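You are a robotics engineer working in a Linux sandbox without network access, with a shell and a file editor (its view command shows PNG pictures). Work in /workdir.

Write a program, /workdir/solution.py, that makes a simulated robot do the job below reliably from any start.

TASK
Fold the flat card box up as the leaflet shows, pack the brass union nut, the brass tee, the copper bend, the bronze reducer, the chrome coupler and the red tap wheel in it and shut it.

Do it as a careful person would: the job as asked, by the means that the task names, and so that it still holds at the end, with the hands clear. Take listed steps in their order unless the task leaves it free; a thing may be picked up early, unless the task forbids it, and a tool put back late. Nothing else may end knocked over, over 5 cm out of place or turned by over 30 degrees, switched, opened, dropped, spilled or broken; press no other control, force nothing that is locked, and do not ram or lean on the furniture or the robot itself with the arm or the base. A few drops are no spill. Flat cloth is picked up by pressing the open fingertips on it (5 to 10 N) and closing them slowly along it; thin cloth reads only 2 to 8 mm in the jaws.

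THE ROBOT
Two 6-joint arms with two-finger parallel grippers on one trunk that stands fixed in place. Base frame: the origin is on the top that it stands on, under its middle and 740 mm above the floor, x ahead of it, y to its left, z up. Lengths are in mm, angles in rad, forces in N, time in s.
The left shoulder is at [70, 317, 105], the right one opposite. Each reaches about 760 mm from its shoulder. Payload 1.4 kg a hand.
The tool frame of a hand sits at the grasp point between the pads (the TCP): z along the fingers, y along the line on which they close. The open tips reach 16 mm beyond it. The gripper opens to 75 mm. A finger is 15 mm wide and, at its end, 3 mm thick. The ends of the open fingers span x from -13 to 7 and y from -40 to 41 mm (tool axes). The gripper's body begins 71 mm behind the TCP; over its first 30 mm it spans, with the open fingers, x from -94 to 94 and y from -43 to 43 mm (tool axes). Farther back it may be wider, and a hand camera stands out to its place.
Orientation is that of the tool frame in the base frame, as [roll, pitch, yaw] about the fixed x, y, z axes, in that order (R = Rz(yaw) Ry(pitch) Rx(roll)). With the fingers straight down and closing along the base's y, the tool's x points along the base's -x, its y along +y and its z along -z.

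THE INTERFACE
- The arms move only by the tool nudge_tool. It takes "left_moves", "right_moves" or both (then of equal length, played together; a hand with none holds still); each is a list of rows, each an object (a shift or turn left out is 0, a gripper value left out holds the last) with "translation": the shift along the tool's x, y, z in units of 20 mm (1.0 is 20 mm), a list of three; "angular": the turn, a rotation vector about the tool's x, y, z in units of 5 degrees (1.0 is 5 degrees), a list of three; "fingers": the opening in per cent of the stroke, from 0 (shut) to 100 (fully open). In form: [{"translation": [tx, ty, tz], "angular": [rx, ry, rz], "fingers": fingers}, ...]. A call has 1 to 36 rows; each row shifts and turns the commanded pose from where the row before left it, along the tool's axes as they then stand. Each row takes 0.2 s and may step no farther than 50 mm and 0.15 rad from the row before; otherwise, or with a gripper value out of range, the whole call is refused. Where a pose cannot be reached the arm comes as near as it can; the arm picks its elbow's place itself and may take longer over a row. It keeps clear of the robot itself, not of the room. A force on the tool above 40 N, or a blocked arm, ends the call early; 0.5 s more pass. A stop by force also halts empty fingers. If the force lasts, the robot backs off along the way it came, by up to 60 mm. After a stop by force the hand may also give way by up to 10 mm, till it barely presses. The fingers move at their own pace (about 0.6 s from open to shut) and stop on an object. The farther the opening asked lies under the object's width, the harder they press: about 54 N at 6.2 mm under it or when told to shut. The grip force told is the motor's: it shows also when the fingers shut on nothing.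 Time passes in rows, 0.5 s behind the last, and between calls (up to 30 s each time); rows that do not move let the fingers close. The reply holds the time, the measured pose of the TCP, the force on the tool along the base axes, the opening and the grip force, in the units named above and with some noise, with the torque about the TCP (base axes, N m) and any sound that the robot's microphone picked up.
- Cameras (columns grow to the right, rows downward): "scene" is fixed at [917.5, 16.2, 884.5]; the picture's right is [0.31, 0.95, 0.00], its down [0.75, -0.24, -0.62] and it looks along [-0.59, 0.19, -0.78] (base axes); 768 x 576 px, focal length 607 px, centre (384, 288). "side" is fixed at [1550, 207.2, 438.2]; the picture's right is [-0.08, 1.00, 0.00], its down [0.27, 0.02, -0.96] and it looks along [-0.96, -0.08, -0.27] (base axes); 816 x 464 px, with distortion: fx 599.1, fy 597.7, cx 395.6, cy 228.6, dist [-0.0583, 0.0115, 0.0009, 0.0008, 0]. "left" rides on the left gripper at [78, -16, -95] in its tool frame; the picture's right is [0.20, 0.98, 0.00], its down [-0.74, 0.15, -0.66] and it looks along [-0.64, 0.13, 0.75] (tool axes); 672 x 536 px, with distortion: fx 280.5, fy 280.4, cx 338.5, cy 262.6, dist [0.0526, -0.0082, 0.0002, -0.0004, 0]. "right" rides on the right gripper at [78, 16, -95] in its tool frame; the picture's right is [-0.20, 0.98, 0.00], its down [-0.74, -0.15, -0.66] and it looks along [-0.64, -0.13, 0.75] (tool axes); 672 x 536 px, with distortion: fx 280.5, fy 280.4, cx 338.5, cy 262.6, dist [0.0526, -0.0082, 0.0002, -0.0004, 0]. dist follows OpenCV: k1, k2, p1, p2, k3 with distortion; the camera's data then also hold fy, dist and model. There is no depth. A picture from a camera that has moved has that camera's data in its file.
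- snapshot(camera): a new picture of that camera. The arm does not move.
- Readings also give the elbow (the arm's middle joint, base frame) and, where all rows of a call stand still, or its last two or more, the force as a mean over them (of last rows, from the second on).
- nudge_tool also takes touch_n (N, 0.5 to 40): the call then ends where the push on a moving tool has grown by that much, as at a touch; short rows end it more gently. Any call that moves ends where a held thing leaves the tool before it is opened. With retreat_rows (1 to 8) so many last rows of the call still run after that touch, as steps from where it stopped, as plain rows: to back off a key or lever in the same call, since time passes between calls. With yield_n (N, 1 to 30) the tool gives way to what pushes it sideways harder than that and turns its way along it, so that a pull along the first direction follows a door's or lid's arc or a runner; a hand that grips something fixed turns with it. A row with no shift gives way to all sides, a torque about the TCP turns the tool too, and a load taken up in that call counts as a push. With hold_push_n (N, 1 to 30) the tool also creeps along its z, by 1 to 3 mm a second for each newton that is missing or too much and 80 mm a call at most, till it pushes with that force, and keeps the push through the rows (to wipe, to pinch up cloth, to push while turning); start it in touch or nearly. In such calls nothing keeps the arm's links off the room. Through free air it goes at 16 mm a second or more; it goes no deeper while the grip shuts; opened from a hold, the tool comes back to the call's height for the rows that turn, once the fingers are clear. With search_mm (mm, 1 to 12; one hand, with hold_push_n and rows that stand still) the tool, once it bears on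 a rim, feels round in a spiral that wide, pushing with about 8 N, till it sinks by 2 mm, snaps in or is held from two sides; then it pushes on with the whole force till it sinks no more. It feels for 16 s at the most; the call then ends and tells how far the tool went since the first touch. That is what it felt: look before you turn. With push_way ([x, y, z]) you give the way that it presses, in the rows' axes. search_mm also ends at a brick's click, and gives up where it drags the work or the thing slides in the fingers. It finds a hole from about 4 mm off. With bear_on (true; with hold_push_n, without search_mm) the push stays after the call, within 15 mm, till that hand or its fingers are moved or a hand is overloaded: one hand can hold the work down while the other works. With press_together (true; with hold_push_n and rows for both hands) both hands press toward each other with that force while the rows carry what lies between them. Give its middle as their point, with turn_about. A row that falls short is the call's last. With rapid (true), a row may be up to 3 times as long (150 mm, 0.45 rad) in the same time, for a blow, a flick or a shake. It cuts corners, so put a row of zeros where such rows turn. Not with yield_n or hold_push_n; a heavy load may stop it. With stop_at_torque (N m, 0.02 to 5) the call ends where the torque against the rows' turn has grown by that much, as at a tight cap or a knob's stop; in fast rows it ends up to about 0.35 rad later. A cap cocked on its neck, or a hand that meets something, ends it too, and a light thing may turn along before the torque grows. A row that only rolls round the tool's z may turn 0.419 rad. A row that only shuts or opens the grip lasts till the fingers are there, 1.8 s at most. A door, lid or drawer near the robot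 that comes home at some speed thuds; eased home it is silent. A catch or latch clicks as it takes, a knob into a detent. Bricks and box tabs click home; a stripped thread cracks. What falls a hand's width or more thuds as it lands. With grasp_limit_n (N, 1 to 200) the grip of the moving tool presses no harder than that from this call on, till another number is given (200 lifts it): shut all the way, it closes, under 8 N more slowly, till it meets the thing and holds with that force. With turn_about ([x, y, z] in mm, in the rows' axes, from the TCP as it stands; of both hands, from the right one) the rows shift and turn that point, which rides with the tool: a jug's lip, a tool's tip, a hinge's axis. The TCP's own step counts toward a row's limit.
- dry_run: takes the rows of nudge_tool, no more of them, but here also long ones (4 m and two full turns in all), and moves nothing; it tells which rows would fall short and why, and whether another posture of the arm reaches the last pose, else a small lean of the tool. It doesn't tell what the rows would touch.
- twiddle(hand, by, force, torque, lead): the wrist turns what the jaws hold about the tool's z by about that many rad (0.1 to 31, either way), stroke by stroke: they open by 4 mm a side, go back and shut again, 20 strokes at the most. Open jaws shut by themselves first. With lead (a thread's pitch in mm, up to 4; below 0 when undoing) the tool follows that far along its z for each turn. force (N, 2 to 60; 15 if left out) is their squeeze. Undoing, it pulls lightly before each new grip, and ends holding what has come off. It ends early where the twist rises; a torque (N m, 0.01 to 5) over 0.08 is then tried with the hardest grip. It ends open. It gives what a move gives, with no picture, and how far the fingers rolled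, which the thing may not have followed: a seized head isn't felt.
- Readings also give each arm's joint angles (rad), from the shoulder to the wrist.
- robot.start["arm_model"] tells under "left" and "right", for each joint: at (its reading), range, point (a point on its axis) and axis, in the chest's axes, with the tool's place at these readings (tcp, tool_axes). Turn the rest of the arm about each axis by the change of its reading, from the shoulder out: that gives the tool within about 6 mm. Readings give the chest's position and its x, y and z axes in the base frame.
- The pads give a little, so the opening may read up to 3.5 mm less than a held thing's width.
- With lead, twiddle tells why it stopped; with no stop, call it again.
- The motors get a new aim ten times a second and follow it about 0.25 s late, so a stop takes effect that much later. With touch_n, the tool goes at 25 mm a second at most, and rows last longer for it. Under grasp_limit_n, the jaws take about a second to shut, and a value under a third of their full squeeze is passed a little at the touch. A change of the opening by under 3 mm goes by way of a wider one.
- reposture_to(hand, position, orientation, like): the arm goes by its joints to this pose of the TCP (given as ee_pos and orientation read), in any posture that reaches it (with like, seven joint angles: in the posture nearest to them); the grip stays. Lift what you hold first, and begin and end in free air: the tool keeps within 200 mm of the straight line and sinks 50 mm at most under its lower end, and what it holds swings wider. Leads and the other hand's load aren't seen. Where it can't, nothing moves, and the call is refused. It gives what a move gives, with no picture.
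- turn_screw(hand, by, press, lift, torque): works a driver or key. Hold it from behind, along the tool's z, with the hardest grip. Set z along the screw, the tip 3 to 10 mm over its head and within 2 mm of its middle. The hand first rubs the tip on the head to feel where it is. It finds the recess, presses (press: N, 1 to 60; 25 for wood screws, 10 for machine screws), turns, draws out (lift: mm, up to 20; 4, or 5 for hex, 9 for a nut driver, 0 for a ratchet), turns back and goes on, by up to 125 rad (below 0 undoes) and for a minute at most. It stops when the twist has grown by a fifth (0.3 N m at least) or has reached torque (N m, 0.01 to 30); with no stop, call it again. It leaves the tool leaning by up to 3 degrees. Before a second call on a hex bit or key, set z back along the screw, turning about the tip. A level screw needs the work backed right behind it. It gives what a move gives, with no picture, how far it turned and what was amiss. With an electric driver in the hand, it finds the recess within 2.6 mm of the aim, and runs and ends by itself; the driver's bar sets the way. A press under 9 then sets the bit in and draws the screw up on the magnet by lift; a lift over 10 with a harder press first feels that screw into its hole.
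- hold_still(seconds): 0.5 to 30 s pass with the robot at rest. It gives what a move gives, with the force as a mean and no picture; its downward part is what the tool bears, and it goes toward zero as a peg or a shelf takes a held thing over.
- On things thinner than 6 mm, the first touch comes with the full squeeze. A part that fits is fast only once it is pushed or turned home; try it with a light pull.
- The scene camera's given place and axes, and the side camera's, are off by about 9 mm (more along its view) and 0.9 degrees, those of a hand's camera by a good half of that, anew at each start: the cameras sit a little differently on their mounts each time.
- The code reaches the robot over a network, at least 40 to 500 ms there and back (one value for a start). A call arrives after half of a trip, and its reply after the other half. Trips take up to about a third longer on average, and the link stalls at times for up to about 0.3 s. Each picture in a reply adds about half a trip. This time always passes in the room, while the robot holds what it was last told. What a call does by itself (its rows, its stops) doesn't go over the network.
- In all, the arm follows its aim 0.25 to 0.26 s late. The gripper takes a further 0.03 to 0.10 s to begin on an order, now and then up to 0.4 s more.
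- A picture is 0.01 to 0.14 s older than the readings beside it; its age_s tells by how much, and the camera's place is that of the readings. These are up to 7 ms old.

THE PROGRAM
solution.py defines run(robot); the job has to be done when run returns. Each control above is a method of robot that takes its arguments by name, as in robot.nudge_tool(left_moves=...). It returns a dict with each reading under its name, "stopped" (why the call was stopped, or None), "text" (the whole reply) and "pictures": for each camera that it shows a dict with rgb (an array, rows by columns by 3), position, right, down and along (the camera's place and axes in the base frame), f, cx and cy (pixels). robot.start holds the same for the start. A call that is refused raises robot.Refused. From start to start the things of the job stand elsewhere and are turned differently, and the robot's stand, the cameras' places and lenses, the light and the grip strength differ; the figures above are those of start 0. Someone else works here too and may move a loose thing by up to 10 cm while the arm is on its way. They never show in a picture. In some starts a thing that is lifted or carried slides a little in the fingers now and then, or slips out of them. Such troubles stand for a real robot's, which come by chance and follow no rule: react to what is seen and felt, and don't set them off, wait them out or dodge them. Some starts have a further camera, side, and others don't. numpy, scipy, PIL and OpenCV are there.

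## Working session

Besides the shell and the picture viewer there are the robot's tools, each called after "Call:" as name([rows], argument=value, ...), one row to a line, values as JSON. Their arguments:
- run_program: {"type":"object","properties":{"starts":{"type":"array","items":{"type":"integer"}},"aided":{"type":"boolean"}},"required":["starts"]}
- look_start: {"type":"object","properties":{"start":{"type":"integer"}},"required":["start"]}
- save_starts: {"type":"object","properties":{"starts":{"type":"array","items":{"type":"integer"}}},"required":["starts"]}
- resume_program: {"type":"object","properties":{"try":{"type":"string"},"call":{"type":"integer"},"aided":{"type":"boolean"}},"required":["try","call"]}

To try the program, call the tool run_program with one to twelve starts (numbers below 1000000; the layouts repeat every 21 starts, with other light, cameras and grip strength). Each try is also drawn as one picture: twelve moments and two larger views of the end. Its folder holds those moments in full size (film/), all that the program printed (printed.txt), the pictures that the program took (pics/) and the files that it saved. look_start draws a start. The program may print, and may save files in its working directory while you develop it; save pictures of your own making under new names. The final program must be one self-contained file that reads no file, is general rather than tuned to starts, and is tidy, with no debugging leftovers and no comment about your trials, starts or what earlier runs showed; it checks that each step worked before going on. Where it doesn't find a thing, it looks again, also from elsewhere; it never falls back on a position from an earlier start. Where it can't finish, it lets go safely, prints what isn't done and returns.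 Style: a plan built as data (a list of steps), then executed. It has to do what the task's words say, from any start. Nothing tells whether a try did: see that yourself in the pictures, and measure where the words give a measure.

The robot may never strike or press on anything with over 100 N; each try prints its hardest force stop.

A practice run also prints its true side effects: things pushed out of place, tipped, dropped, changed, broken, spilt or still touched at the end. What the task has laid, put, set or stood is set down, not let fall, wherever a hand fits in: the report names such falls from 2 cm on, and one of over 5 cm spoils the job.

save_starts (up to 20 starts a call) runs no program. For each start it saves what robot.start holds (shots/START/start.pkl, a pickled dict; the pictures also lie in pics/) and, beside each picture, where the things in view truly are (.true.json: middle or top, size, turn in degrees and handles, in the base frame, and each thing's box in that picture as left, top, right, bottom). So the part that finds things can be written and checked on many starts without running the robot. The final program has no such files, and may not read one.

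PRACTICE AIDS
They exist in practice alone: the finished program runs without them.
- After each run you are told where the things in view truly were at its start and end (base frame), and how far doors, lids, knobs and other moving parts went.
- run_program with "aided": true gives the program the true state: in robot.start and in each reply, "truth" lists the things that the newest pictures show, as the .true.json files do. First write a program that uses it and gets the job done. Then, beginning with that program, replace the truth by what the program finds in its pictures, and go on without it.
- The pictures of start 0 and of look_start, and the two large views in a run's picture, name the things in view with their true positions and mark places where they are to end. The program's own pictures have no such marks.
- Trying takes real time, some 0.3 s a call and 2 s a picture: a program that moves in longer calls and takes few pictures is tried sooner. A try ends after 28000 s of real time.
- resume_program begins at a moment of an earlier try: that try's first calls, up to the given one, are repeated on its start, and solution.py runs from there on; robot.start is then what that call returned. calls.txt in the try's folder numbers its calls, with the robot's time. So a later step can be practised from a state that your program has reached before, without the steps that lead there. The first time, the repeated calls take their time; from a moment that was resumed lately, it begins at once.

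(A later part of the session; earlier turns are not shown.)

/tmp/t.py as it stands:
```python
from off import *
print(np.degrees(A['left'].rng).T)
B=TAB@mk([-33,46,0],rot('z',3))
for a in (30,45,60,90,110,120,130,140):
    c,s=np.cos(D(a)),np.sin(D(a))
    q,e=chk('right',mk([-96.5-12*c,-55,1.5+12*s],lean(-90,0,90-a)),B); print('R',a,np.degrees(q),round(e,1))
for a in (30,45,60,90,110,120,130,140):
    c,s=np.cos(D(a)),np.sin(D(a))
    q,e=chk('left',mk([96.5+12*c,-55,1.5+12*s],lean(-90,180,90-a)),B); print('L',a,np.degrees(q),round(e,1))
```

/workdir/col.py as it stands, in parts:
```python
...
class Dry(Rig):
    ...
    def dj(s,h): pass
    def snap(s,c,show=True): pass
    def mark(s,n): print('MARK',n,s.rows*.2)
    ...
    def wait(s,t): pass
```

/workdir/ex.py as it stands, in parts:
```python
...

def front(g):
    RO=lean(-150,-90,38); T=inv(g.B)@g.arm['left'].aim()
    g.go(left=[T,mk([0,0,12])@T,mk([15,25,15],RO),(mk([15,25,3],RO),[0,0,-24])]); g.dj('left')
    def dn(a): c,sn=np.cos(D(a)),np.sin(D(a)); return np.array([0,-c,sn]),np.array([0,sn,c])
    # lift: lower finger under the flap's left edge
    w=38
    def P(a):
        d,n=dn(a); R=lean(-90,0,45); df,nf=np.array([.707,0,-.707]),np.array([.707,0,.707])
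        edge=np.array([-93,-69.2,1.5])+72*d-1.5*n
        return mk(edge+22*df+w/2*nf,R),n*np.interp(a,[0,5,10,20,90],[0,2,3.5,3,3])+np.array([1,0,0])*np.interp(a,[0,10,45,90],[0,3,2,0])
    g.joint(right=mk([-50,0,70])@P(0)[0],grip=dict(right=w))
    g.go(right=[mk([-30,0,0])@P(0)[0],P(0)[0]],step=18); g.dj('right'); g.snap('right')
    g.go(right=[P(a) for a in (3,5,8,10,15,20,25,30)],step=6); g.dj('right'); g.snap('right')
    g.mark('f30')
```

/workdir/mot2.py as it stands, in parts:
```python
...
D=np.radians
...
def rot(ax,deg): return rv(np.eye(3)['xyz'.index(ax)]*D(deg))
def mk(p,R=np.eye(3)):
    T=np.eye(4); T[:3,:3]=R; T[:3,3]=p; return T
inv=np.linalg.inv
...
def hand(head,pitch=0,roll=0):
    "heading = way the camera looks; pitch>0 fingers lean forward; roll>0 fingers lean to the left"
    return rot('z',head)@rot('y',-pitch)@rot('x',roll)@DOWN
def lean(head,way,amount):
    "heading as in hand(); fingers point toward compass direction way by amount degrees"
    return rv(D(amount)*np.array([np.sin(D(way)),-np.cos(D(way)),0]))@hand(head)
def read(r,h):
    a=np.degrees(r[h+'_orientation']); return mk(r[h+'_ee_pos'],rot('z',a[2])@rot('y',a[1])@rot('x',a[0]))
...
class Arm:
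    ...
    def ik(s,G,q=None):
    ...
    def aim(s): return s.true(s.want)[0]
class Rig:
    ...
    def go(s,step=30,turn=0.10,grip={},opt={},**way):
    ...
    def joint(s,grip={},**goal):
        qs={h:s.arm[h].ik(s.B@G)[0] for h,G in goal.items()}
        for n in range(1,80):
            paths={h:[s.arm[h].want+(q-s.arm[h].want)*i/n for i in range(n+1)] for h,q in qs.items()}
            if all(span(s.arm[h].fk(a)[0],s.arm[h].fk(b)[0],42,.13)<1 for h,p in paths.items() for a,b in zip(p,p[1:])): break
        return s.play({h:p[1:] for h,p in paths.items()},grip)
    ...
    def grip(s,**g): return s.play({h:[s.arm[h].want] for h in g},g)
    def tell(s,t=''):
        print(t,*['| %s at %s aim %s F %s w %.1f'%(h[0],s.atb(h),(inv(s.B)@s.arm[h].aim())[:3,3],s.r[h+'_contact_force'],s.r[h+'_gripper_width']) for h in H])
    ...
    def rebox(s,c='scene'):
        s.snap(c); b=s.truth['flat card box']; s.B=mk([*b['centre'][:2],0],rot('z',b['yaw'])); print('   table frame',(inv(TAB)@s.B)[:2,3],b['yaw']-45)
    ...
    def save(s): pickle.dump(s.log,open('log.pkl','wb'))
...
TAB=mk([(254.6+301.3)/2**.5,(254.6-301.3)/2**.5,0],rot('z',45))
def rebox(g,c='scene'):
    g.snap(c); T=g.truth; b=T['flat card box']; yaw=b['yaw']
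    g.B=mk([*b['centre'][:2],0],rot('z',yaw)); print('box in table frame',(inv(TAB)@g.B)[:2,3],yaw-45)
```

```bash
cd /workdir && cat col.py t.py geo.py mont.py fit0.py fit1.py; ls runs/022_start0 runs/022_start0/pics | head -60; ls start0/pics v
```

```text
from mot2 import *
from scipy.spatial import cKDTree as KD
def boxpts(lo,hi,d=6):
    g=np.stack(np.meshgrid(*[np.linspace(a,b,max(2,int((b-a)/d)+1)) for a,b in zip(lo,hi)]),-1).reshape(-1,3)
    return g[((g==np.array(lo))|(g==np.array(hi))).any(1)]
def fingerpts():
    P=[]
    for z in np.arange(0,76,3.):
        x0=np.interp(z,[0,55,72,76],[-9,-60,-95,-95]); t=np.interp(z,[0,40,75],[3.5,14,22])
        for x in np.linspace(x0,4,max(3,int((4-x0)/4))): P+=[(x,0,-z),(x,t*np.interp(x,[x0,max(x0+1,-25)],[.4,1]),-z)]
    return np.array(P)
FP=fingerpts()
def cyl(a,b,r,n=10):
    a,b=np.array(a,float),np.array(b,float); d=(b-a)/np.linalg.norm(b-a); u=np.cross(d,[.3,.5,.8]); u/=np.linalg.norm(u); v=np.cross(d,u)
    return np.array([a+(b-a)*t+r*(u*np.cos(k)+v*np.sin(k)) for t in np.linspace(0,1,n) for k in np.arange(0,6.28,.4)])
BODY=np.r_[boxpts([-95,-45,-112],[6,45,-76]),cyl([-44,0,-112],[-44,0,-210],32)]
def parts(h,w):
    cy=-16 if h=='left' else 16
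    return dict(f1=FP+[0,w/2,0],f2=FP*[1,-1,1]-[0,w/2,0],body=BODY,cam=np.r_[boxpts([64,cy-13,-134],[96,cy+13,-104]),cyl([0,0,-125],[70,cy,-125],5)])
def cloud(arm,q,w):
    T,A,P=arm.true(q); out={k:v@T[:3,:3].T+T[:3,3] for k,v in parts(arm.name,w).items()}
    out['arm']=np.r_[cyl(P[1],P[2],35),cyl(P[2],P[3],35,20),cyl(P[3],P[4],35),cyl(P[4]-30*A[4],P[4]+30*A[4],32)]
    return out
def gap(a,b):
    best=(1e9,)
    for k,v in a.items():
        t=KD(v)
        for l,u in b.items():
            d=t.query(u)[0].min()
            if d<best[0]: best=(round(d),k,l)
    return best
def table_gap(c):
    out=(1e9,)
    for k,v in c.items():
        t=(v-TAB[:3,3])@TAB[:3,:3]; d=np.where(t[:,1]>0,t[:,2],np.hypot(t[:,1],np.maximum(t[:,2],0))).min()
        if d<out[0]: out=(round(d),k)
    return out
class Fake:
    "kinematic stand-in for the robot: reports clearances"
    class Refused(Exception): pass
def audit(g,paths,grip):
    n=max(len(p) for p in paths.values()); worst=(1e9,); tb={h:(1e9,) for h in paths}; pole=1e9
    for h in grip: g.w[h]=grip[h]
    for j in list(range(0,n,3))+[n-1]:
        c={h:cloud(g.arm[h],paths[h][min(j,len(paths[h])-1)][:6] if h in paths else g.arm[h].want,g.w[h]) for h in H}
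        worst=min(worst,gap(c['left'],c['right'])+(j,))
        for h in paths:
            tb[h]=min(tb[h],table_gap(c[h])+(j,)); pole=min(pole,min(np.hypot(v[:,0],v[:,1]).min() for v in c[h].values()))
    print('   rows',n,'hands',worst,'table',tb,'pole %.0f'%pole)
class Dry(Rig):
    def __init__(s,B=None):
        st=pickle.load(open('/workdir/shots/0/start.pkl','rb')); s.r=st; s.arm={h:Arm(h,st) for h in H}; dev0(s); s.w=dict(left=75,right=75); s.rows=0
        if B is not None: s.B=B
    def play(s,paths,grip={},**kw):
        audit(s,paths,grip); s.rows+=max(len(p) for p in paths.values())
        for h,p in paths.items(): s.arm[h].want=p[-1][:6]; s.arm[h].F=p[-1][6:] if len(p[-1])>6 else np.zeros(3)
    def dj(s,h): pass
    def snap(s,c,show=True): pass
    def mark(s,n): print('MARK',n,s.rows*.2)
    def save(s): pass
    def rebox(s,c='scene'): pass
    def wait(s,t): pass
from col import *; from ex import *
g=Dry(TAB@mk([-50,36,0],rot('z',5))); g.joint(left=mk([0,70,30],hand(-90)))
sides(g); ears(g); front(g)
import numpy as np, cv2, json, pickle
from scipy.spatial.transform import Rotation as Rot
def load_pic(path):
    p=json.load(open(path[:-4]+'.json')); p['rgb']=cv2.imread(path)[:,:,::-1].copy(); return p
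def campose(p):
    R=np.array([p['right'],p['down'],p['along']],float).T
    u,_,v=np.linalg.svd(R); T=np.eye(4); T[:3,:3]=u@v; T[:3,3]=p['position']; return T
def project(p,T,X):
    c=(np.asarray(X,float)-T[:3,3])@T[:3,:3]
    z=np.maximum(c[...,2],1e-3); x=c[...,0]/z; y=c[...,1]/z
    d=p.get('dist')
    if d is not None:
        r2=np.minimum(x*x+y*y,3.5); k=1+d[0]*r2+d[1]*r2*r2+d[4]*r2**3
        x,y=x*k+2*d[2]*x*y+d[3]*(r2+2*x*x), y*k+d[2]*(r2+2*y*y)+2*d[3]*x*y
    return np.stack([p['f']*x+p['cx'],p.get('fy',p['f'])*y+p['cy']],-1)
def boxT(c,yaw):
    T=np.eye(4); T[:3,:3]=Rot.from_euler('z',yaw,degrees=True).as_matrix(); T[:2,3]=c[:2]; return T
def topview(p,T,B,x0,x1,y0,y1,s,z=3):
    xs,ys=np.meshgrid(np.arange(x0,x1,1/s),np.arange(y1,y0,-1/s))
    X=np.stack([xs,ys,np.full_like(xs,z)],-1)@B[:3,:3].T+B[:3,3]
    uv=project(p,T,X).astype(np.float32)
    return cv2.remap(p['rgb'],uv[...,0],uv[...,1],cv2.INTER_CUBIC)
def truth(i):
    T={}
    for c in ['scene','side','left','right']:
        for t in json.load(open(f'/workdir/shots/{i}/pics/000_{c}.true.json'))['things']: T[t['name']]=t
    return T
import cv2, numpy as np, sys, glob
def mont(ims,cols,out,w=None):
    if w: ims=[cv2.resize(i,(w,int(w*i.shape[0]/i.shape[1])),interpolation=cv2.INTER_AREA) for i in ims]
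    h=max(i.shape[0] for i in ims); w=max(i.shape[1] for i in ims)
    rows=(len(ims)+cols-1)//cols; M=np.zeros((rows*h,cols*w,3),np.uint8)
    for k,i in enumerate(ims): M[k//cols*h:k//cols*h+i.shape[0],k%cols*w:k%cols*w+i.shape[1]]=i
    cv2.imwrite(out,M)
if __name__=='__main__':
    cols,w=int(sys.argv[1]),int(sys.argv[2]); ims=[]
    for f in sys.argv[3:]:
        i=cv2.imread(f); cv2.putText(i,f.split('/')[-1][:-4],(5,22),0,0.7,(0,255,255),2); ims.append(i)
    mont(ims,cols,'/workdir/v/a.png',w)
from geo import *
from mot import *
from scipy.ndimage import map_coordinates, gaussian_filter
from scipy.optimize import least_squares
log=pickle.load(open('runs/003_start0/log.pkl','rb'))[:28]
B=boxT([254.6,144.3],40.0)
half=np.array([(0,-162),(36,-162),(36,-165),(70,-165),(70,-162),(90.5,-162),(93.5,-121),(93.5,-116),(96.5,-116),(96.5,-69),(98.5,-69),(98.5,-123),(131,-123),(141,-105),(141,-67),(142,-67),(142,67),(141,67),(141,99),(131,117),(99,117),(99,69),(96.5,69),(96.5,115),(92,115),(92,119),(98,121),(109,130),(122,146),(130,161),(130,221),(93.5,235),(93.5,242),(87,242),(77.5,277),(0,277)],float)
slot=np.array([(36,-64),(36,-60),(71,-60),(71,-64),(36,-64)],float)
segs=[(a,b) for P in (half,slot) for a,b in zip(P[:-1],P[1:])]
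pts=[];nrm=[];sid=[]
for k,(a,b) in enumerate(segs):
    L=np.linalg.norm(b-a)
    if L<3.5: continue
    n=max(1,int(L/4)); d=(b-a)/L
    for t in (np.arange(n)+.5)/n:
        for m in (1,-1):
            pts.append([*((a+(b-a)*t)*[m,1]),3]); nrm.append([d[1]*m,-d[0],0]); sid.append(k)
pts=np.array(pts);nrm=np.array(nrm);sid=np.array(sid)
mask={h:cv2.dilate((np.percentile([l['pic']['rgb'][:,:,0] for l in log if l['cam']==h],90,axis=0)<125).astype(np.uint8),np.ones((11,11))) for h in H}
for h in H: mask[h][330:]=1
def search(p,T,P,rng,m):
    G=gaussian_filter(np.log(p['rgb'][:,:,:2].mean(2)+25.),0.7)
    u=project(p,T,P); t=project(p,T,P+np.cross(nrm,[0,0,1.])*.5)-u; n=np.c_[t[:,1],-t[:,0]]; n/=np.linalg.norm(n,axis=1)[:,None]+1e-9
    n*=np.sign(((project(p,T,P+nrm*.5)-u)*n).sum(1))[:,None]
    s=np.arange(-rng-1,rng+1.1,.5); Q=u[:,None]+n[:,None]*s[:,None]
    ok=(Q.min((1,2))>2)&(Q[:,:,0].max(1)<669)&(Q[:,:,1].max(1)<533)
    ok&=map_coordinates(m,[Q[...,1],Q[...,0]],order=0).max(1)==0
    V=np.exp(map_coordinates(G,[Q[...,1],Q[...,0]],order=1)); g=(V[:,:-2]-V[:,2:])/np.median(V,axis=1)[:,None]
    k=np.clip(g.argmax(1),1,g.shape[1]-2); i=np.arange(len(k)); a,b,c=g[i,k-1],g[i,k],g[i,k+1]
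    o=s[1:-1][k]+.5*np.clip(.5*(a-c)/(a-2*b+c-1e-9),-1,1)
    return ok&(b>0.08),u+n*o[:,None],n
def upd(T,x): return T@mk(x[:3],rv(x[3:]/200))
Ts=[inv(B)@campose(l['pic']) for l in log]
off=np.zeros(len(segs))
for it,rng in enumerate([30,20,12,6,4,3,3,3]):
    P=pts+nrm*off[sid][:,None]; E=[]
    for j,l in enumerate(log):
        p=l['pic']; ok,u,n=search(p,Ts[j],P,rng,mask[l['cam']])
        f=lambda x:((project(p,upd(Ts[j],x),P[ok])-u[ok])*n[ok]).sum(1)
        x=least_squares(lambda x:np.r_[f(x),x*.02],np.zeros(6),loss='cauchy',f_scale=max(rng/6,.4)).x
        r=f(x); Ts[j]=upd(Ts[j],x)
        sc=((project(p,Ts[j],P[ok]+nrm[ok])-project(p,Ts[j],P[ok]))*n[ok]).sum(1)
        E+=[np.c_[sid[ok],-r/sc,sc,P[ok]]]
        if it==7:
            d=Ts[j]@inv(inv(B)@campose(p)); Tt=B@d@inv(B)@read(l['r'],l['cam'])
            print(j,l['cam'],ok.sum(),'%.2f'%np.median(abs(r)),Tt[:3,3]-l['r'][l['cam']+'_ee_pos'],np.degrees(lg((B@d@inv(B))[:3,:3])))
    E=np.vstack(E)
    if it>=4:
        for k in range(len(segs)):
            e=E[(E[:,0]==k)&(E[:,2]>.7)]
            if len(e)>5: off[k]+=np.median(e[:,1])
for k,(a,b) in enumerate(segs): print(a,b,'%.2f'%off[k],(E[:,0]==k).sum())
pickle.dump([B@T for T in Ts],open('v/Ts.pkl','wb'))
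s=3;acc=[]
for j,l in enumerate(log):
    p=dict(l['pic']); im=topview(p,Ts[j],np.eye(4),-160,160,-180,290,s).astype(np.float32)
    p['rgb']=1-mask[l['cam']]; w=topview(p,Ts[j],np.eye(4),-160,160,-180,290,s)
    xs,ys=np.meshgrid(np.arange(-160,160,1/s),np.arange(290,-180,-1/s))
    c=(np.stack([xs,ys,0*xs],-1)-Ts[j][:3,3])
    w=w*(c@Ts[j][:3,2]>0)*(200/np.linalg.norm(c,axis=2))**8
    acc=[im*w[...,None],w] if j==0 else [acc[0]+im*w[...,None],acc[1]+w]
im=(acc[0]/(acc[1][...,None]+1e-9)).astype(np.uint8)[:,:,::-1].copy()
for q in pts+nrm*off[sid][:,None]: cv2.circle(im,(int(round((q[0]+160)*s)),int(round((290-q[1])*s))),1,(255,0,0),-1)
cv2.imwrite('v/a.png',im)
from geo import *
from mot import *
from scipy.optimize import least_squares
log=pickle.load(open('runs/003_start0/log.pkl','rb'))[:28]
Ts=pickle.load(open('v/Ts.pkl','rb'))
st=pickle.load(open('/workdir/shots/0/start.pkl','rb'))
K={h:Kin(st['arm_model'][h],np.array(st['chest position'])) for h in H}
np.set_printoptions(precision=2,suppress=True,linewidth=200)
def grav(k,q):
    T,A,P=k.fk(q,True)
    ms=[(1.4,(P[1]+P[2])/2,1),(1.0,(P[2]+P[3])/2,2),(0.45,(P[3]+P[4])/2,3),(0.4,P[5],4),(0.7,(T@[-40,0,-90,1])[:3],5)]
    return np.array([sum(m*np.cross(c-P[j],[0,0,-9.81e-3])@A[j] for m,c,l in ms if l>=j) for j in range(6)])
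for h in H:
    L=[(l,T) for l,T in zip(log,Ts) if l['cam']==h]; k=K[h]
    C=inv(read(L[0][0]['r'],h))@campose(L[0][0]['pic']); print(h,C)
    for mode in (0,1,2):
        def res(x):
            o=[]
            for l,T in L:
                q=joints(l['r'],h); g=grav(k,q)
                qq=q+D(x[:6])+(mode>0)*D(x[12:18])*g+(mode>1)*D(x[18:24])*np.tanh(g/.05)
                M=mk(x[24:27],rv(D(np.r_[x[27:29],0])))@k.fk(qq)@mk(x[6:9],rv(D(x[9:12])))
                G=T@inv(C)
                o.append(np.r_[G[:3,3]-M[:3,3],np.degrees(lg(G[:3,:3]@M[:3,:3].T))*3])
            return np.array(o)
        x=least_squares(lambda x:np.r_[res(x).ravel(),x[:6]*.1,x[6:9]*.1,x[9:12]*1,x[12:24]*.3,x[24:27]*.05,x[27:]*2],np.zeros(29)).x
        print(mode,x[:6],x[6:12],x[12:18],x[18:24],x[24:],res(x).std(0))
    print(np.c_[res(x),[grav(k,joints(l['r'],h)) for l,T in L]])
runs/022_start0:
calls.txt
film
film.png
log.pkl
marks.pkl
pics
printed.txt
solution.py

runs/022_start0/pics:
066_left.json
066_left.png
068_left.json
068_left.png
074_left.json
074_left.png
078_left.json
078_left.png
080_left.json
080_left.png
085_left.json
085_left.png
089_left.json
089_left.png
091_left.json
091_left.png
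094_left.json
094_left.png
099_scene.json
099_scene.png
105_right.json
105_right.png
109_right.json
109_right.png
111_right.json
111_right.png
116_right.json
116_right.png
120_right.json
120_right.png
122_right.json
122_right.png
124_right.json
124_right.png
125_scene.json
125_scene.png
start0/pics:
000_left.json
000_left.png
000_right.json
000_right.png
000_scene.json
000_scene.png
000_side.json
000_side.png

v:
Ts.pkl
a.png
box.png
grip.png
leaf.png
m0.png
m1.png
```

View /workdir/start0/pics/000_scene.png

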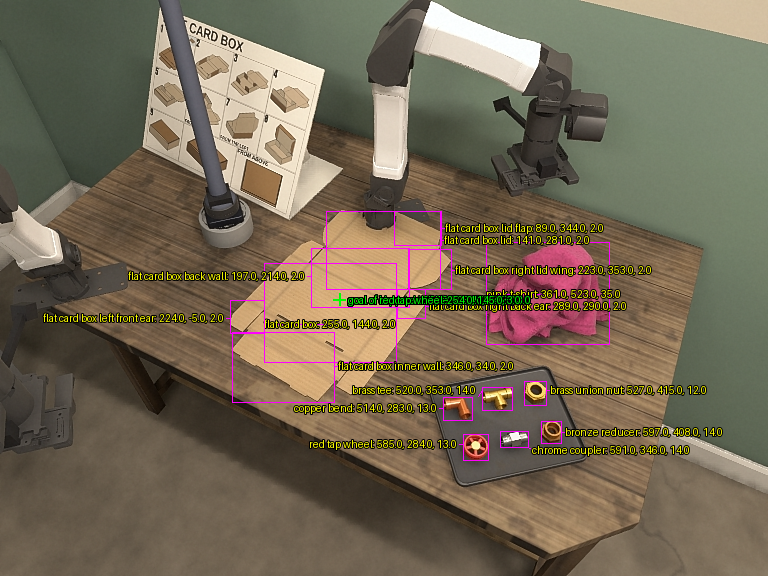

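```bash
cd /workdir && python3 mont.py 2 760 runs/022_start0/pics/125_scene.png runs/022_start0/pics/124_right.png && tail -20 runs/022_start0/printed.txt
```

```text
   l Fj [0.3 0.2 1. ] told [ 0.5  3.3 -0.5] at [ 71.9 -40.8  18.3]
    l 332 -42 1 50.0 0 rfe=142 ls=80 rs=81 lfe=-1 lbe=-1
    l 332 -42 1 50.0 0 ls=80 rfe=80 lfe=-1 lbe=-1 rs=74
    l 332 -42 1 50.0 0 ls=80 rs=79 lfe=-1 lbe=-1 rbe=73 rfe=80
MARK re call 70 t 130.3
    s 332 -41 2 50.0 0 rbe=73 ls=80 rs=79 lbe=-1 rfe=80 lfe=-1
   table frame [-48.8  37.5] 5.0
   r Fj [ 0.3 -1.  -2.1] told [ 2.1 -1.1  0.5] at [-68.   82.8  16.3]
    r 332 -41 1 50.0 0 lbe=71 rbe=73 rs=79 ls=85 rfe=80
   r Fj [ 0.3 -1.1 -2.2] told [-1.6 -1.7 -0.5] at [-74.5  48.5  15.6]
    r 332 -41 1 50.0 0 lbe=140 ls=75 rbe=73 rs=79 rfe=80
    r 332 -41 1 50.0 0 lbe=79 rbe=73 rs=79 ls=73 rfe=80
   r Fj [ 0.3  1.  -1.4] told [ 2.4 -0.2  0.2] at [-67.3 -82.6  16.4]
    r 332 -41 1 50.0 0 lfe=66 rbe=73 rs=79 ls=87
   r Fj [-0.3  0.7 -0.6] told [-1.2  2.1 -1. ] at [-73.3 -46.8  15. ]
    r 332 -41 1 50.0 0 lfe=140 ls=76 rbe=73 rs=79 rfe=80
    r 332 -41 1 50.0 0 lfe=79 rbe=73 rs=79 ls=74 rfe=80 lbe=79
    r 332 -41 1 50.0 0 ls=79 rbe=73 rs=79 lbe=79 rfe=80 lfe=79
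MARK le call 95 t 178.9
    s 332 -41 1 50.0 0 ls=79 rbe=73 rs=79 lbe=79 rfe=80 lfe=79
```

View /workdir/v/a.png

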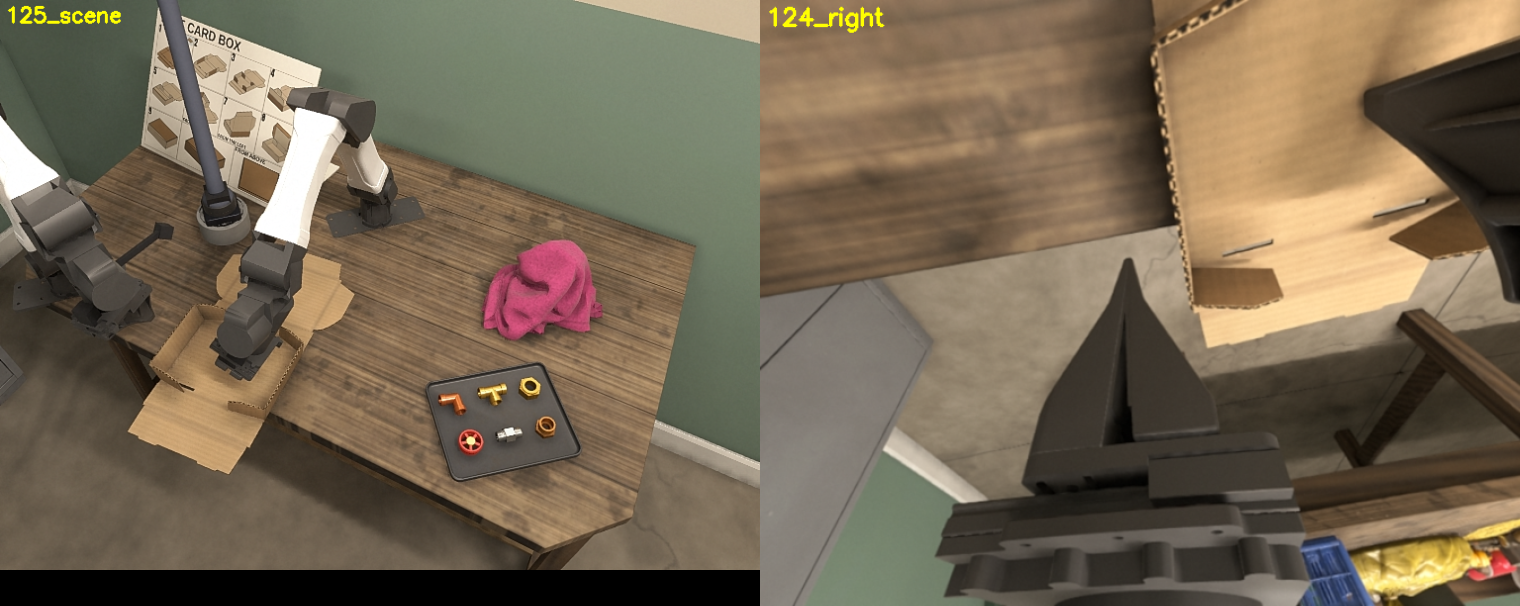

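View /workdir/v/leaf.png

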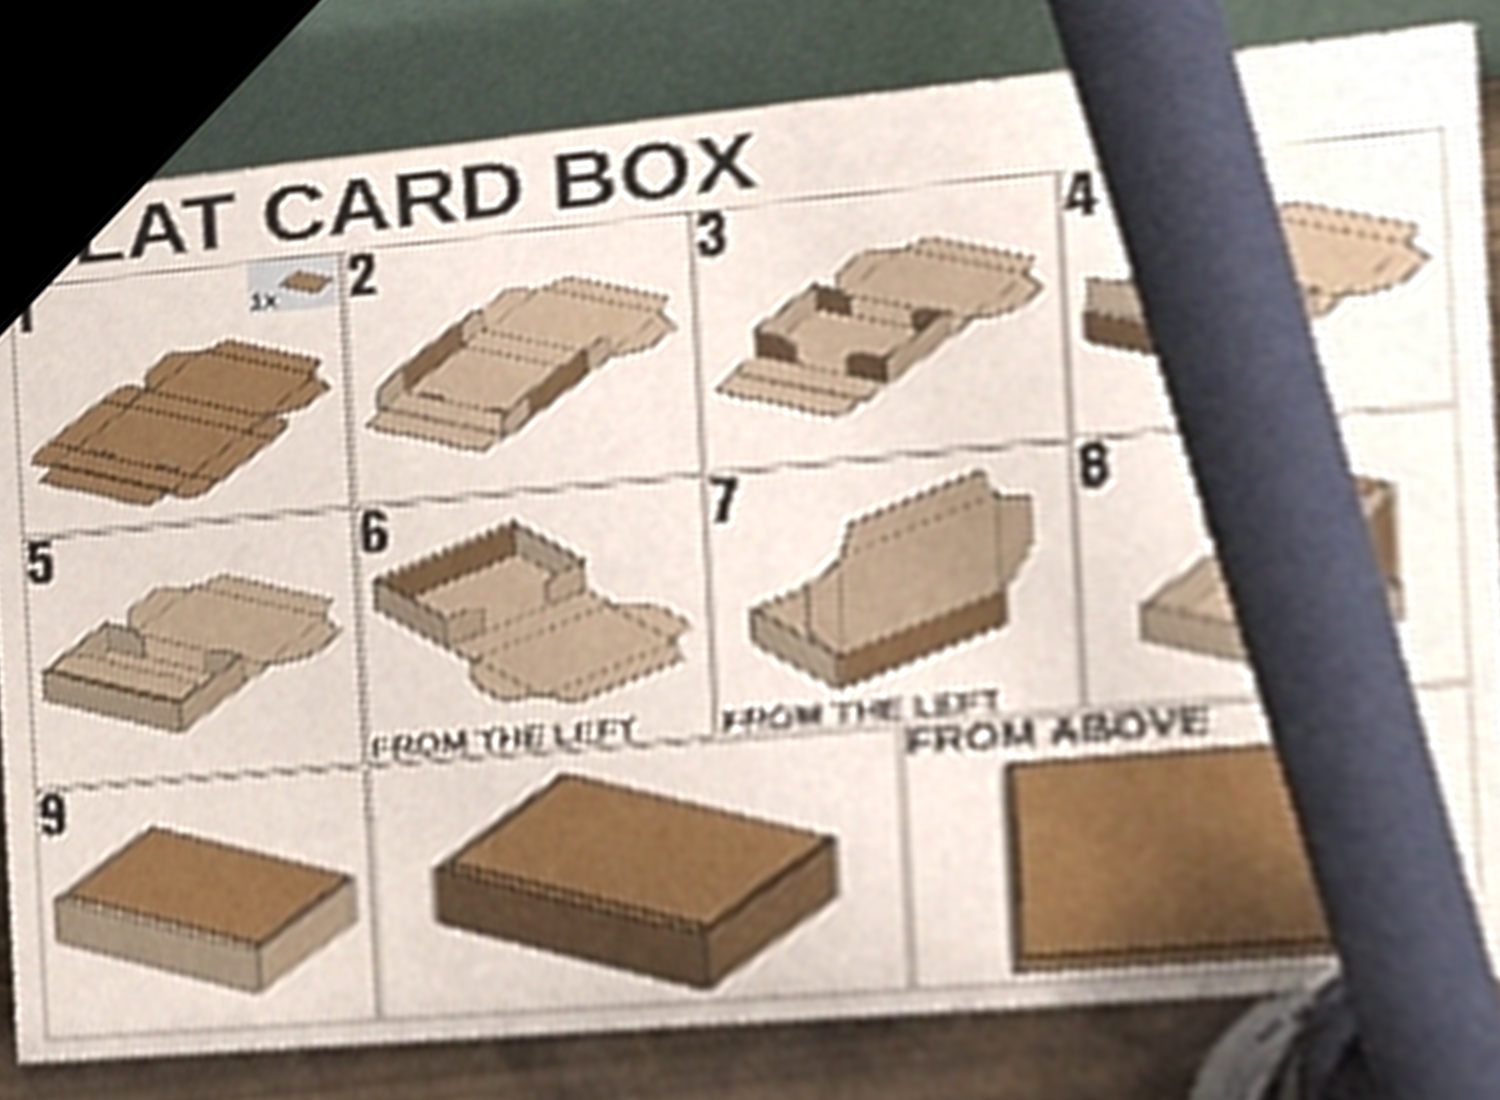

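```bash
cd /workdir && cat > t.py <<'E'
from col import *; from ex import *
g=Dry(TAB@mk([-49,37.5,0],rot('z',5)))
def ok(h,p,R):
    a=g.arm[h]; q,e=a.ik(g.B@mk(p,R)); return '%3.0f/%2.0f'%(e,a.tilt)
for x in (-60,-30,0):
  for head in (0,-30,-90):
    print(x,head,[ (am,ok('right',[x,-150,-10],lean(head,90,am))) for am in (30,45,55,65)], [ (am,ok('right',[x,-100,70],lean(head,90,am))) for am in (0,15,30)],ok('right',[x,-60,90],lean(head,90,0)))
for way in (45,60,75):
  print(way,[ (am,ok('right',[-40,-150,-10],lean(way-90,way,am))) for am in (30,45,55,65)])
E
python3 t.py
```

```text
-60 0 [(30, '  0/ 0'), (45, '  0/12'), (55, '  0/24'), (65, '  0/38')] [(0, '  0/ 0'), (15, '  0/ 0'), (30, '  0/ 6')]   0/ 0
-60 -30 [(30, '  0/ 0'), (45, '  0/14'), (55, '  0/25'), (65, '  0/40')] [(0, '  0/ 0'), (15, '  0/ 0'), (30, '  0/ 6')]   0/ 0
-60 -90 [(30, '  0/ 0'), (45, '  0/12'), (55, '  0/23'), (65, '  0/38')] [(0, '  0/ 0'), (15, '  0/ 0'), (30, '  0/ 4')]   0/ 0
-30 0 [(30, '  0/ 3'), (45, '  0/16'), (55, '  0/26'), (65, '  0/40')] [(0, '  0/ 0'), (15, '  0/ 0'), (30, '  0/ 8')]   0/ 0
-30 -30 [(30, '  0/ 4'), (45, '  0/16'), (55, '  0/28'), (65, '  0/42')] [(0, '  0/ 0'), (15, '  0/ 0'), (30, '  0/ 8')]   0/ 0
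-30 -90 [(30, '  0/ 1'), (45, '  0/14'), (55, '  0/26'), (65, '  0/42')] [(0, '  0/ 0'), (15, '  0/ 0'), (30, '  0/ 6')]   0/ 0
0 0 [(30, '  0/ 6'), (45, '  0/18'), (55, '  0/29'), (65, '  0/44')] [(0, '  0/ 0'), (15, '  0/ 3'), (30, '  0/10')]   0/ 0
0 -30 [(30, '  0/ 7'), (45, '  0/20'), (55, '  0/31'), (65, '  3/44')] [(0, '  0/ 0'), (15, '  0/ 3'), (30, '  0/11')]   0/ 0
0 -90 [(30, '  0/ 4'), (45, '  0/17'), (55, '  0/29'), (65, '  0/44')] [(0, '  0/ 0'), (15, '  0/ 0'), (30, '  0/ 8')]   0/ 0
45 [(30, '  0/ 0'), (45, '  0/ 0'), (55, '  0/ 0'), (65, '  0/ 0')]
60 [(30, '  0/ 0'), (45, '  0/ 0'), (55, '  0/ 0'), (65, '  0/11')]
75 [(30, '  0/ 0'), (45, '  0/ 5'), (55, '  0/15'), (65, '  0/32')]
```

```bash
cd /workdir && python3 - <<'E'
s=open('ex.py').read()
s=s[:s.index('def front(g):')]
s+='''def frame(z,x):
    z=np.array(z,float)/np.linalg.norm(z); x=np.array(x,float); x-=z*(x@z); x/=np.linalg.norm(x); return np.c_[x,np.cross(z,x),z]
def front(g,X=-10):
    RO=lean(-150,-90,38); T=inv(g.B)@g.arm['left'].aim()
    g.go(left=[T,mk([0,0,12])@T,mk([5,22,15],RO),(mk([5,22,3],RO),[0,0,-24])]); g.dj('left')
    def dn(a): c,sn=np.cos(D(a)),np.sin(D(a)); return np.array([0,-c,sn]),np.array([0,sn,c])
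    def P(a):
        af=np.interp(a,[40,90],[40,80]); d,n=dn(a); df,nf=dn(af); hinge=np.array([X,-69.2,1.5])
        R=frame(-df+[np.interp(a,[40,90],[.55,.15]),0,0],nf)
        tip=hinge+93*d-1.5*n-22*df-4*nf if a<=40 else hinge+71*d-1.5*n-4*nf
        return mk(tip,R),n*np.interp(a,[0,5,15,25,90],[0,2,3.5,2.5,3.5])-d*np.interp(a,[0,5,15,30,40],[0,2,3,1,0])
    g.joint(right=mk([-170,-120,110],lean(-60,30,20)),grip=dict(right=0))
    g.joint(right=mk([0,-45,40])@P(0)[0])
    g.go(right=[mk([0,-40,0])@P(0)[0],P(0)[0]],step=18); g.dj('right'); g.snap('right')
    g.go(right=[P(a) for a in (3,5,8,10,15,20,25,30,35,40)],step=8); g.dj('right'); g.snap('right')
    g.go(right=[P(a) for a in range(50,96,10)],step=10); g.wait(1); g.dj('right'); g.snap('right')
    g.go(right=[P(70)[0],mk([0,-45,10])@P(45)[0]],step=20); g.snap('right')
    g.mark('fu')
def over(g,X=-10,w=42):
    def dn(a): c,sn=np.cos(D(a)),np.sin(D(a)); return np.array([0,-c,sn]),np.array([0,sn,c])
    def P(c,w=w,r=31):
        d,n=dn(c); R=lean(0,90,np.interp(c,[185,235],[18,0]))
        H2=np.array([X,-69.2,46.6])+6.7*dn(min(c,180))[0] if c>90 else np.array([X,-69.2,1.5])+51.8*d
        tip=H2+r*d-1.5*n-R[:,1]*np.interp(c,[150,200],[3.5,0])
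        F=n*np.interp(c,[45,90,100,110,130,180,195,215,270],[0,3,7,6,4,6,10,6,6])+np.array([0,1,0])*np.interp(c,[150,180,215],[0,2,3])
        return mk(tip-R[:,1]*w/2,R),F
    g.go(right=mk([0,-40,0])@P(45)[0],grip=dict(right=w))
    g.go(right=[P(c) for c in (45,60,75,90)],step=10); g.dj('right'); g.snap('right')
    for cs in ((100,110,120,130),(140,150,160,170,180),(190,200,210)):
        g.go(right=[P(c) for c in cs],step=6); print(cs[-1],P(cs[-1])[0][:3,3]); g.dj('right'); g.snap('right')
    g.mark('ov')
    for c,ww in ((225,32),(240,24),(255,16)):
        g.go(right=P(c,ww),grip=dict(right=ww),step=4); print(c,P(c,ww)[0][:3,3]); g.dj('right'); g.snap('right')
    g.go(right=mk([X,-66,14],hand(0)),grip=dict(right=0)); g.wait(1); g.tell(); g.snap('right'); g.snap('left')
    g.mark('cl')
    g.grip(right=30); g.snap('right')
'''
open('ex.py','w').write(s)
E
cat > t.py <<'E'
from col import *; from ex import *
g=Dry(TAB@mk([-49,37.5,0],rot('z',5))); g.tell=lambda:0
g.joint(left=mk([10,10,3],lean(-90,-140,30)),right=mk([-135,0,70],lean(-90,0,8)))
front(g); over(g)
E
python3 t.py
```

```text
   rows 20 hands (75, 'f2', 'f1', 19) table {'left': (-14, 'f1', 19), 'right': (64, 'f2', 19)} pole 187
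   rows 24 hands (15, 'f2', 'f1', 9) table {'left': (-20, 'f2', 23)} pole 159
   rows 5 hands (54, 'arm', 'cam', 0) table {'right': (78, 'f2', 0)} pole 211
   rows 9 hands (152, 'f1', 'f1', 3) table {'right': (71, 'arm', 8)} pole 276
   rows 6 hands (145, 'f1', 'f1', 5) table {'right': (70, 'arm', 0)} pole 276
   rows 17 hands (119, 'f1', 'f2', 16) table {'right': (72, 'arm', 0)} pole 275
   rows 10 hands (45, 'arm', 'cam', 9) table {'right': (78, 'arm', 0)} pole 267
   rows 9 hands (56, 'arm', 'cam', 0) table {'right': (74, 'arm', 8)} pole 268
MARK fu 20.0
ik short by 0.2, tilt 17
   rows 18 hands (158, 'f1', 'f1', 9) table {'right': (73, 'arm', 0)} pole 269
ik short by 0.1, tilt 6
   rows 13 hands (71, 'f1', 'f1', 12) table {'right': (75, 'arm', 0)} pole 263
ik short by 0.1, tilt 3
   rows 9 hands (45, 'f1', 'f1', 8) table {'right': (76, 'f1', 8)} pole 259
130 [-10.  -69.4  68.9]
   rows 10 hands (25, 'f1', 'f1', 9) table {'right': (48, 'f1', 9)} pole 256
180 [-10.  -52.8  41.2]
   rows 6 hands (23, 'f1', 'f1', 3) table {'right': (32, 'f1', 5)} pole 251
210 [-10.  -55.6  29.1]
MARK ov 31.200000000000003
   rows 2 hands (21, 'f1', 'body', 1) table {'right': (26, 'f1', 1)} pole 246
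225 [-10.  -55.5  24.7]
   rows 2 hands (17, 'f1', 'body', 1) table {'right': (21, 'f1', 1)} pole 243
240 [-10.  -57.7  20.5]
   rows 2 hands (18, 'f1', 'body', 0) table {'right': (21, 'f1', 1)} pole 244
255 [-10. -61.  17.]
   rows 2 hands (22, 'f1', 'body', 0) table {'right': (28, 'f1', 0)} pole 245
MARK cl 32.800000000000004
   rows 1 hands (24, 'f1', 'body', 0) table {'right': (17, 'f1', 0)} pole 246
```

```bash
cd /workdir && cat > solution.py <<'E'
import sys; sys.path.insert(0,'/workdir')
from ex import *
def run(robot):
    g=Rig(robot,('022_start0','le')); g.rebox()
    front(g); over(g); g.snap('scene'); g.save()
E
```

```text
(no output)
```

Call:
resume_program(try="022_start0", call=95, aided=true)

```text
start 0: the program ran to its end; ended at 232 s after 35 calls; force stops 0; side effects: carton is still touched; carton inner is still touched; picture: runs/023_start0/film.png
truly, at the start (base frame, mm): flat card box middle [255.0, 144.0, 2.0], turned 40.0 degrees; brass union nut middle [527.0, 415.0, 12.0], turned -96.0 degrees; flat card box inside top [254.0, 145.0, 3.0], turned 40.0 degrees; brass tee middle [520.0, 353.0, 14.0], turned -96.0 degrees; copper bend middle [514.0, 283.0, 13.0], turned -96.0 degrees; bronze reducer middle [597.0, 408.0, 14.0], turned -96.0 degrees; chrome coupler middle [591.0, 346.0, 14.0], turned -96.0 degrees; red tap wheel middle [585.0, 284.0, 13.0], turned -96.0 degrees; pink t-shirt middle [361.0, 523.0, 35.0], its own corners (two of the hem, then the upper outer ends) [[415.0, 462.0, 2.0], [349.0, 503.0, 1.0], [419.0, 604.0, 1.0], [353.0, 428.0, 3.0]], the middle of its top edge [334.0, 625.0, 2.0], 17% lying open; flat card box right lid wing middle [223.0, 353.0, 2.0], turned to 0.0 degrees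 (shut 90.0, open 0.0); flat card box lid flap middle [89.0, 344.0, 2.0], turned to 0.0 degrees (shut 90.0, open 0.0); flat card box lid middle [141.0, 281.0, 2.0], turned to -0.0 degrees (shut 90.0, open 0.0); flat card box right back ear middle [289.0, 290.0, 2.0], turned to 0.0 degrees (shut 90.0, open 0.0); flat card box inner wall middle [346.0, 34.0, 2.0], turned to 0.0 degrees (shut 90.0, open 0.0); flat card box back wall middle [197.0, 214.0, 2.0], turned to -0.0 degrees (shut 90.0, open 0.0); flat card box left front ear middle [224.0, -5.0, 2.0], turned to -0.0 degrees (shut 90.0, open 0.0)
truly, at the end (base frame, mm): flat card box middle [333.0, -42.0, 1.0], turned 50.0 degrees; brass union nut middle [527.0, 415.0, 12.0], turned -96.0 degrees; flat card box inside top [332.0, -41.0, 3.0], turned 50.0 degrees; brass tee middle [520.0, 353.0, 14.0], turned -96.0 degrees; copper bend middle [514.0, 283.0, 13.0], turned -96.0 degrees; bronze reducer middle [597.0, 408.0, 14.0], turned -96.0 degrees; chrome coupler middle [591.0, 346.0, 14.0], turned -96.0 degrees; red tap wheel middle [585.0, 284.0, 13.0], turned -96.0 degrees; flat card box inner wall middle [371.0, -74.0, 45.0], turned to 9.2 degrees (shut 90.0, open 0.0); flat card box wall top middle [390.0, -91.0, 46.0], turned to 95.6 degrees (shut 90.0, open 0.0); flat card box back wall middle [263.0, 17.0, 2.0], turned to 0.1 degrees (shut 90.0, open 0.0); flat card box front wall middle [389.0, -90.0, 23.0], turned to 78.1 degrees (shut 90.0, open 0.0); flat card box left front ear middle [336.0, -134.0, 23.0], turned to 100.3 degrees (shut 90.0, open 0.0); flat card box right back ear middle [323.0, 60.0, 24.0], turned to 73.0 degrees (shut 90.0, open 0.0); flat card box left back ear middle [233.0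, -51.0, 23.0], turned to 79.0 degrees (shut 90.0, open 0.0); flat card box right front ear middle [422.0, -29.0, 23.0], turned to 102.8 degrees (shut 90.0, open 0.0)
truly, parts that move: flat card box right lid wing turns from 90 (shut) to 0 (open) degrees: 0 at the start, 0 to 0 on the way, 0 at the end; flat card box lid flap turns from 90 (shut) to 0 (open) degrees: 0 at the start, 0 to 0 on the way, 0 at the end; flat card box lid turns from 90 (shut) to 0 (open) degrees: -0 at the start, -0 to -0 on the way, -0 at the end; flat card box right back ear turns from 90 (shut) to 0 (open) degrees: 0 at the start, -1.1 to 129.9 on the way, 73 at the end; flat card box inner wall turns from 90 (shut) to 0 (open) degrees: 0 at the start, 0 to 13.8 on the way, 9.2 at the end; flat card box back wall turns from 90 (shut) to 0 (open) degrees: -0 at the start, -0 to 0.2 on the way, 0.1 at the end; flat card box left front ear turns from 90 (shut) to 0 (open) degrees: -0 at the start, -1.2 to 140.2 on the way, 100.3 at the end; flat card box right side turns from 90 (shut) to 0 (open) degrees: 79 at the start, 73.7 to 92 on the way, 74.2 at the end
    s 332 -41 1 50.0 0 ls=79 rbe=73 rs=79 lbe=79 rfe=80 lfe=79
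   table frame [-48.8  37.5] 5.0
   l Fj [  0.9  -3.7 -27.6] told [  0.5  -2.  -29.4] at [ 9.6 39.9 -7.2]
   r Fj [1.1 0.5 0.2] told [-1.8  5.1  1.5] at [  -9.9 -148.1  -19.5]
    r 332 -42 1 50.0 0 rbe=73 lbe=79 rs=79 lfe=79
   r Fj [0.9 2.  1.1] told [-0.1  4.5  2.7] at [  -9.4 -124.4   43.5]
    r 332 -42 1 50.0 0 iw=6 wt=8 fw=36 rbe=73 lbe=79 lfe=79 rs=79
   r Fj [-0.4  1.8 -0.4] told [0.8 2.8 1.1] at [-11.2 -65.2  72.9]
    r 332 -42 1 50.0 0 iw=5 wt=6 fw=91 rbe=73 lfe=93 lbe=79 rfe=93
    r 332 -42 1 50.0 0 iw=1 rbe=73 lbe=79 wt=1 rs=77 fw=48 ls=76
MARK fu call 108 t 204.8
ik short by 0.2, tilt 17
ik short by 0.1, tilt 6
   r Fj [0.2 1.8 1.3] told [-1.3  2.7  1.4] at [-10.6 -85.5  75.8]
    r 332 -42 1 50.0 0 iw=3 wt=4 fw=90 rbe=73 lbe=79 lfe=90 rs=76
ik short by 0.1, tilt 3
130 [-10.  -69.4  68.9]
   r Fj [-0.8  3.1 -5.9] told [ 1.2  2.9 -4.3] at [-12.4 -60.6  69.8]
    r 332 -42 1 50.0 0 iw=13 wt=16 fw=98 rbe=73 lfe=123 lbe=79 rs=74
180 [-10.  -52.8  41.2]
   r Fj [  0.1   2.  -10.2] told [-3.2  4.5 -9.4] at [-11.4 -46.1  50.6]
    r 332 -42 1 50.0 0 wt=51 iw=13 fw=100 lfe=130 rbe=73 lbe=79 rfe=132
210 [-10.  -55.6  29.1]
   r Fj [ -0.1  -1.6 -16.6] told [ -2.    2.7 -14.6] at [-12.8 -47.6  51.7]
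    r 332 -42 1 50.0 0 wt=53 iw=14 fw=99 lfe=132 rbe=73 lbe=79 rfe=133
MARK ov call 117 t 221.5
225 [-10.  -55.5  24.7]
   r Fj [  0.2  -3.4 -16.4] told [ -0.6  -1.7 -15.5] at [-13.1 -45.1  51.8]
    r 332 -42 1 50.0 0 iw=14 wt=58 fw=98 lfe=134 rbe=73 lbe=79 rfe=134
240 [-10.  -57.7  20.5]
   r Fj [  0.5  -5.5 -16.5] told [ -2.1  -2.  -15.9] at [-13.  -43.4  51.2]
    r 332 -42 1 50.0 0 iw=13 wt=62 fw=97 lfe=135 rbe=73 lbe=79 rfe=135
255 [-10. -61.  17.]
   r Fj [ -0.2  -6.5 -19.6] told [  0.5  -5.4 -16.9] at [-13.4 -42.5  48.4]
    r 333 -42 1 50.0 0 iw=11 wt=72 fw=94 lfe=134 rbe=73 lbe=79 rfe=135
 | l at [11.4 38.5 -7.6] aim [ 4.9 22.   2.9] F [-2.1, 0.9, 25.5] w 0.0 | r at [-12.9 -48.7  44.9] aim [-10.1 -66.   14. ] F [-4.7, 2.4, 15.7] w 0.0
    r 333 -42 1 50.0 0 iw=7 wt=88 fw=89 lfe=129 rbe=73 lbe=79 rfe=130
    l 333 -42 1 50.0 0 iw=7 wt=88 fw=89 lfe=129 rbe=73 lbe=79 rfe=130
MARK cl call 127 t 229.1
    r 333 -42 1 50.0 0 iw=9 wt=96 fw=78 lfe=103 rbe=73 lbe=79 rfe=105
    s 333 -42 1 50.0 0 iw=9 wt=96 fw=78 lfe=101 rbe=73 lbe=79 rfe=104
```

```bash
cd /workdir && ls runs/023_start0/pics/*.png | tr '\n' ' '; python3 mont.py 3 560 $(ls runs/023_start0/pics/*.png | sed -n '4p;7p;8p;9p;12p;13p;14p;15p;16p')
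```

```text
runs/023_start0/pics/125_right.png runs/023_start0/pics/126_scene.png runs/023_start0/pics/132_right.png runs/023_start0/pics/134_right.png runs/023_start0/pics/138_right.png runs/023_start0/pics/140_right.png runs/023_start0/pics/144_right.png runs/023_start0/pics/146_right.png runs/023_start0/pics/148_right.png runs/023_start0/pics/150_right.png runs/023_start0/pics/152_right.png runs/023_start0/pics/154_right.png runs/023_start0/pics/157_right.png runs/023_start0/pics/160_right.png runs/023_start0/pics/161_left.png runs/023_start0/pics/163_right.png runs/023_start0/pics/164_scene.png 
```

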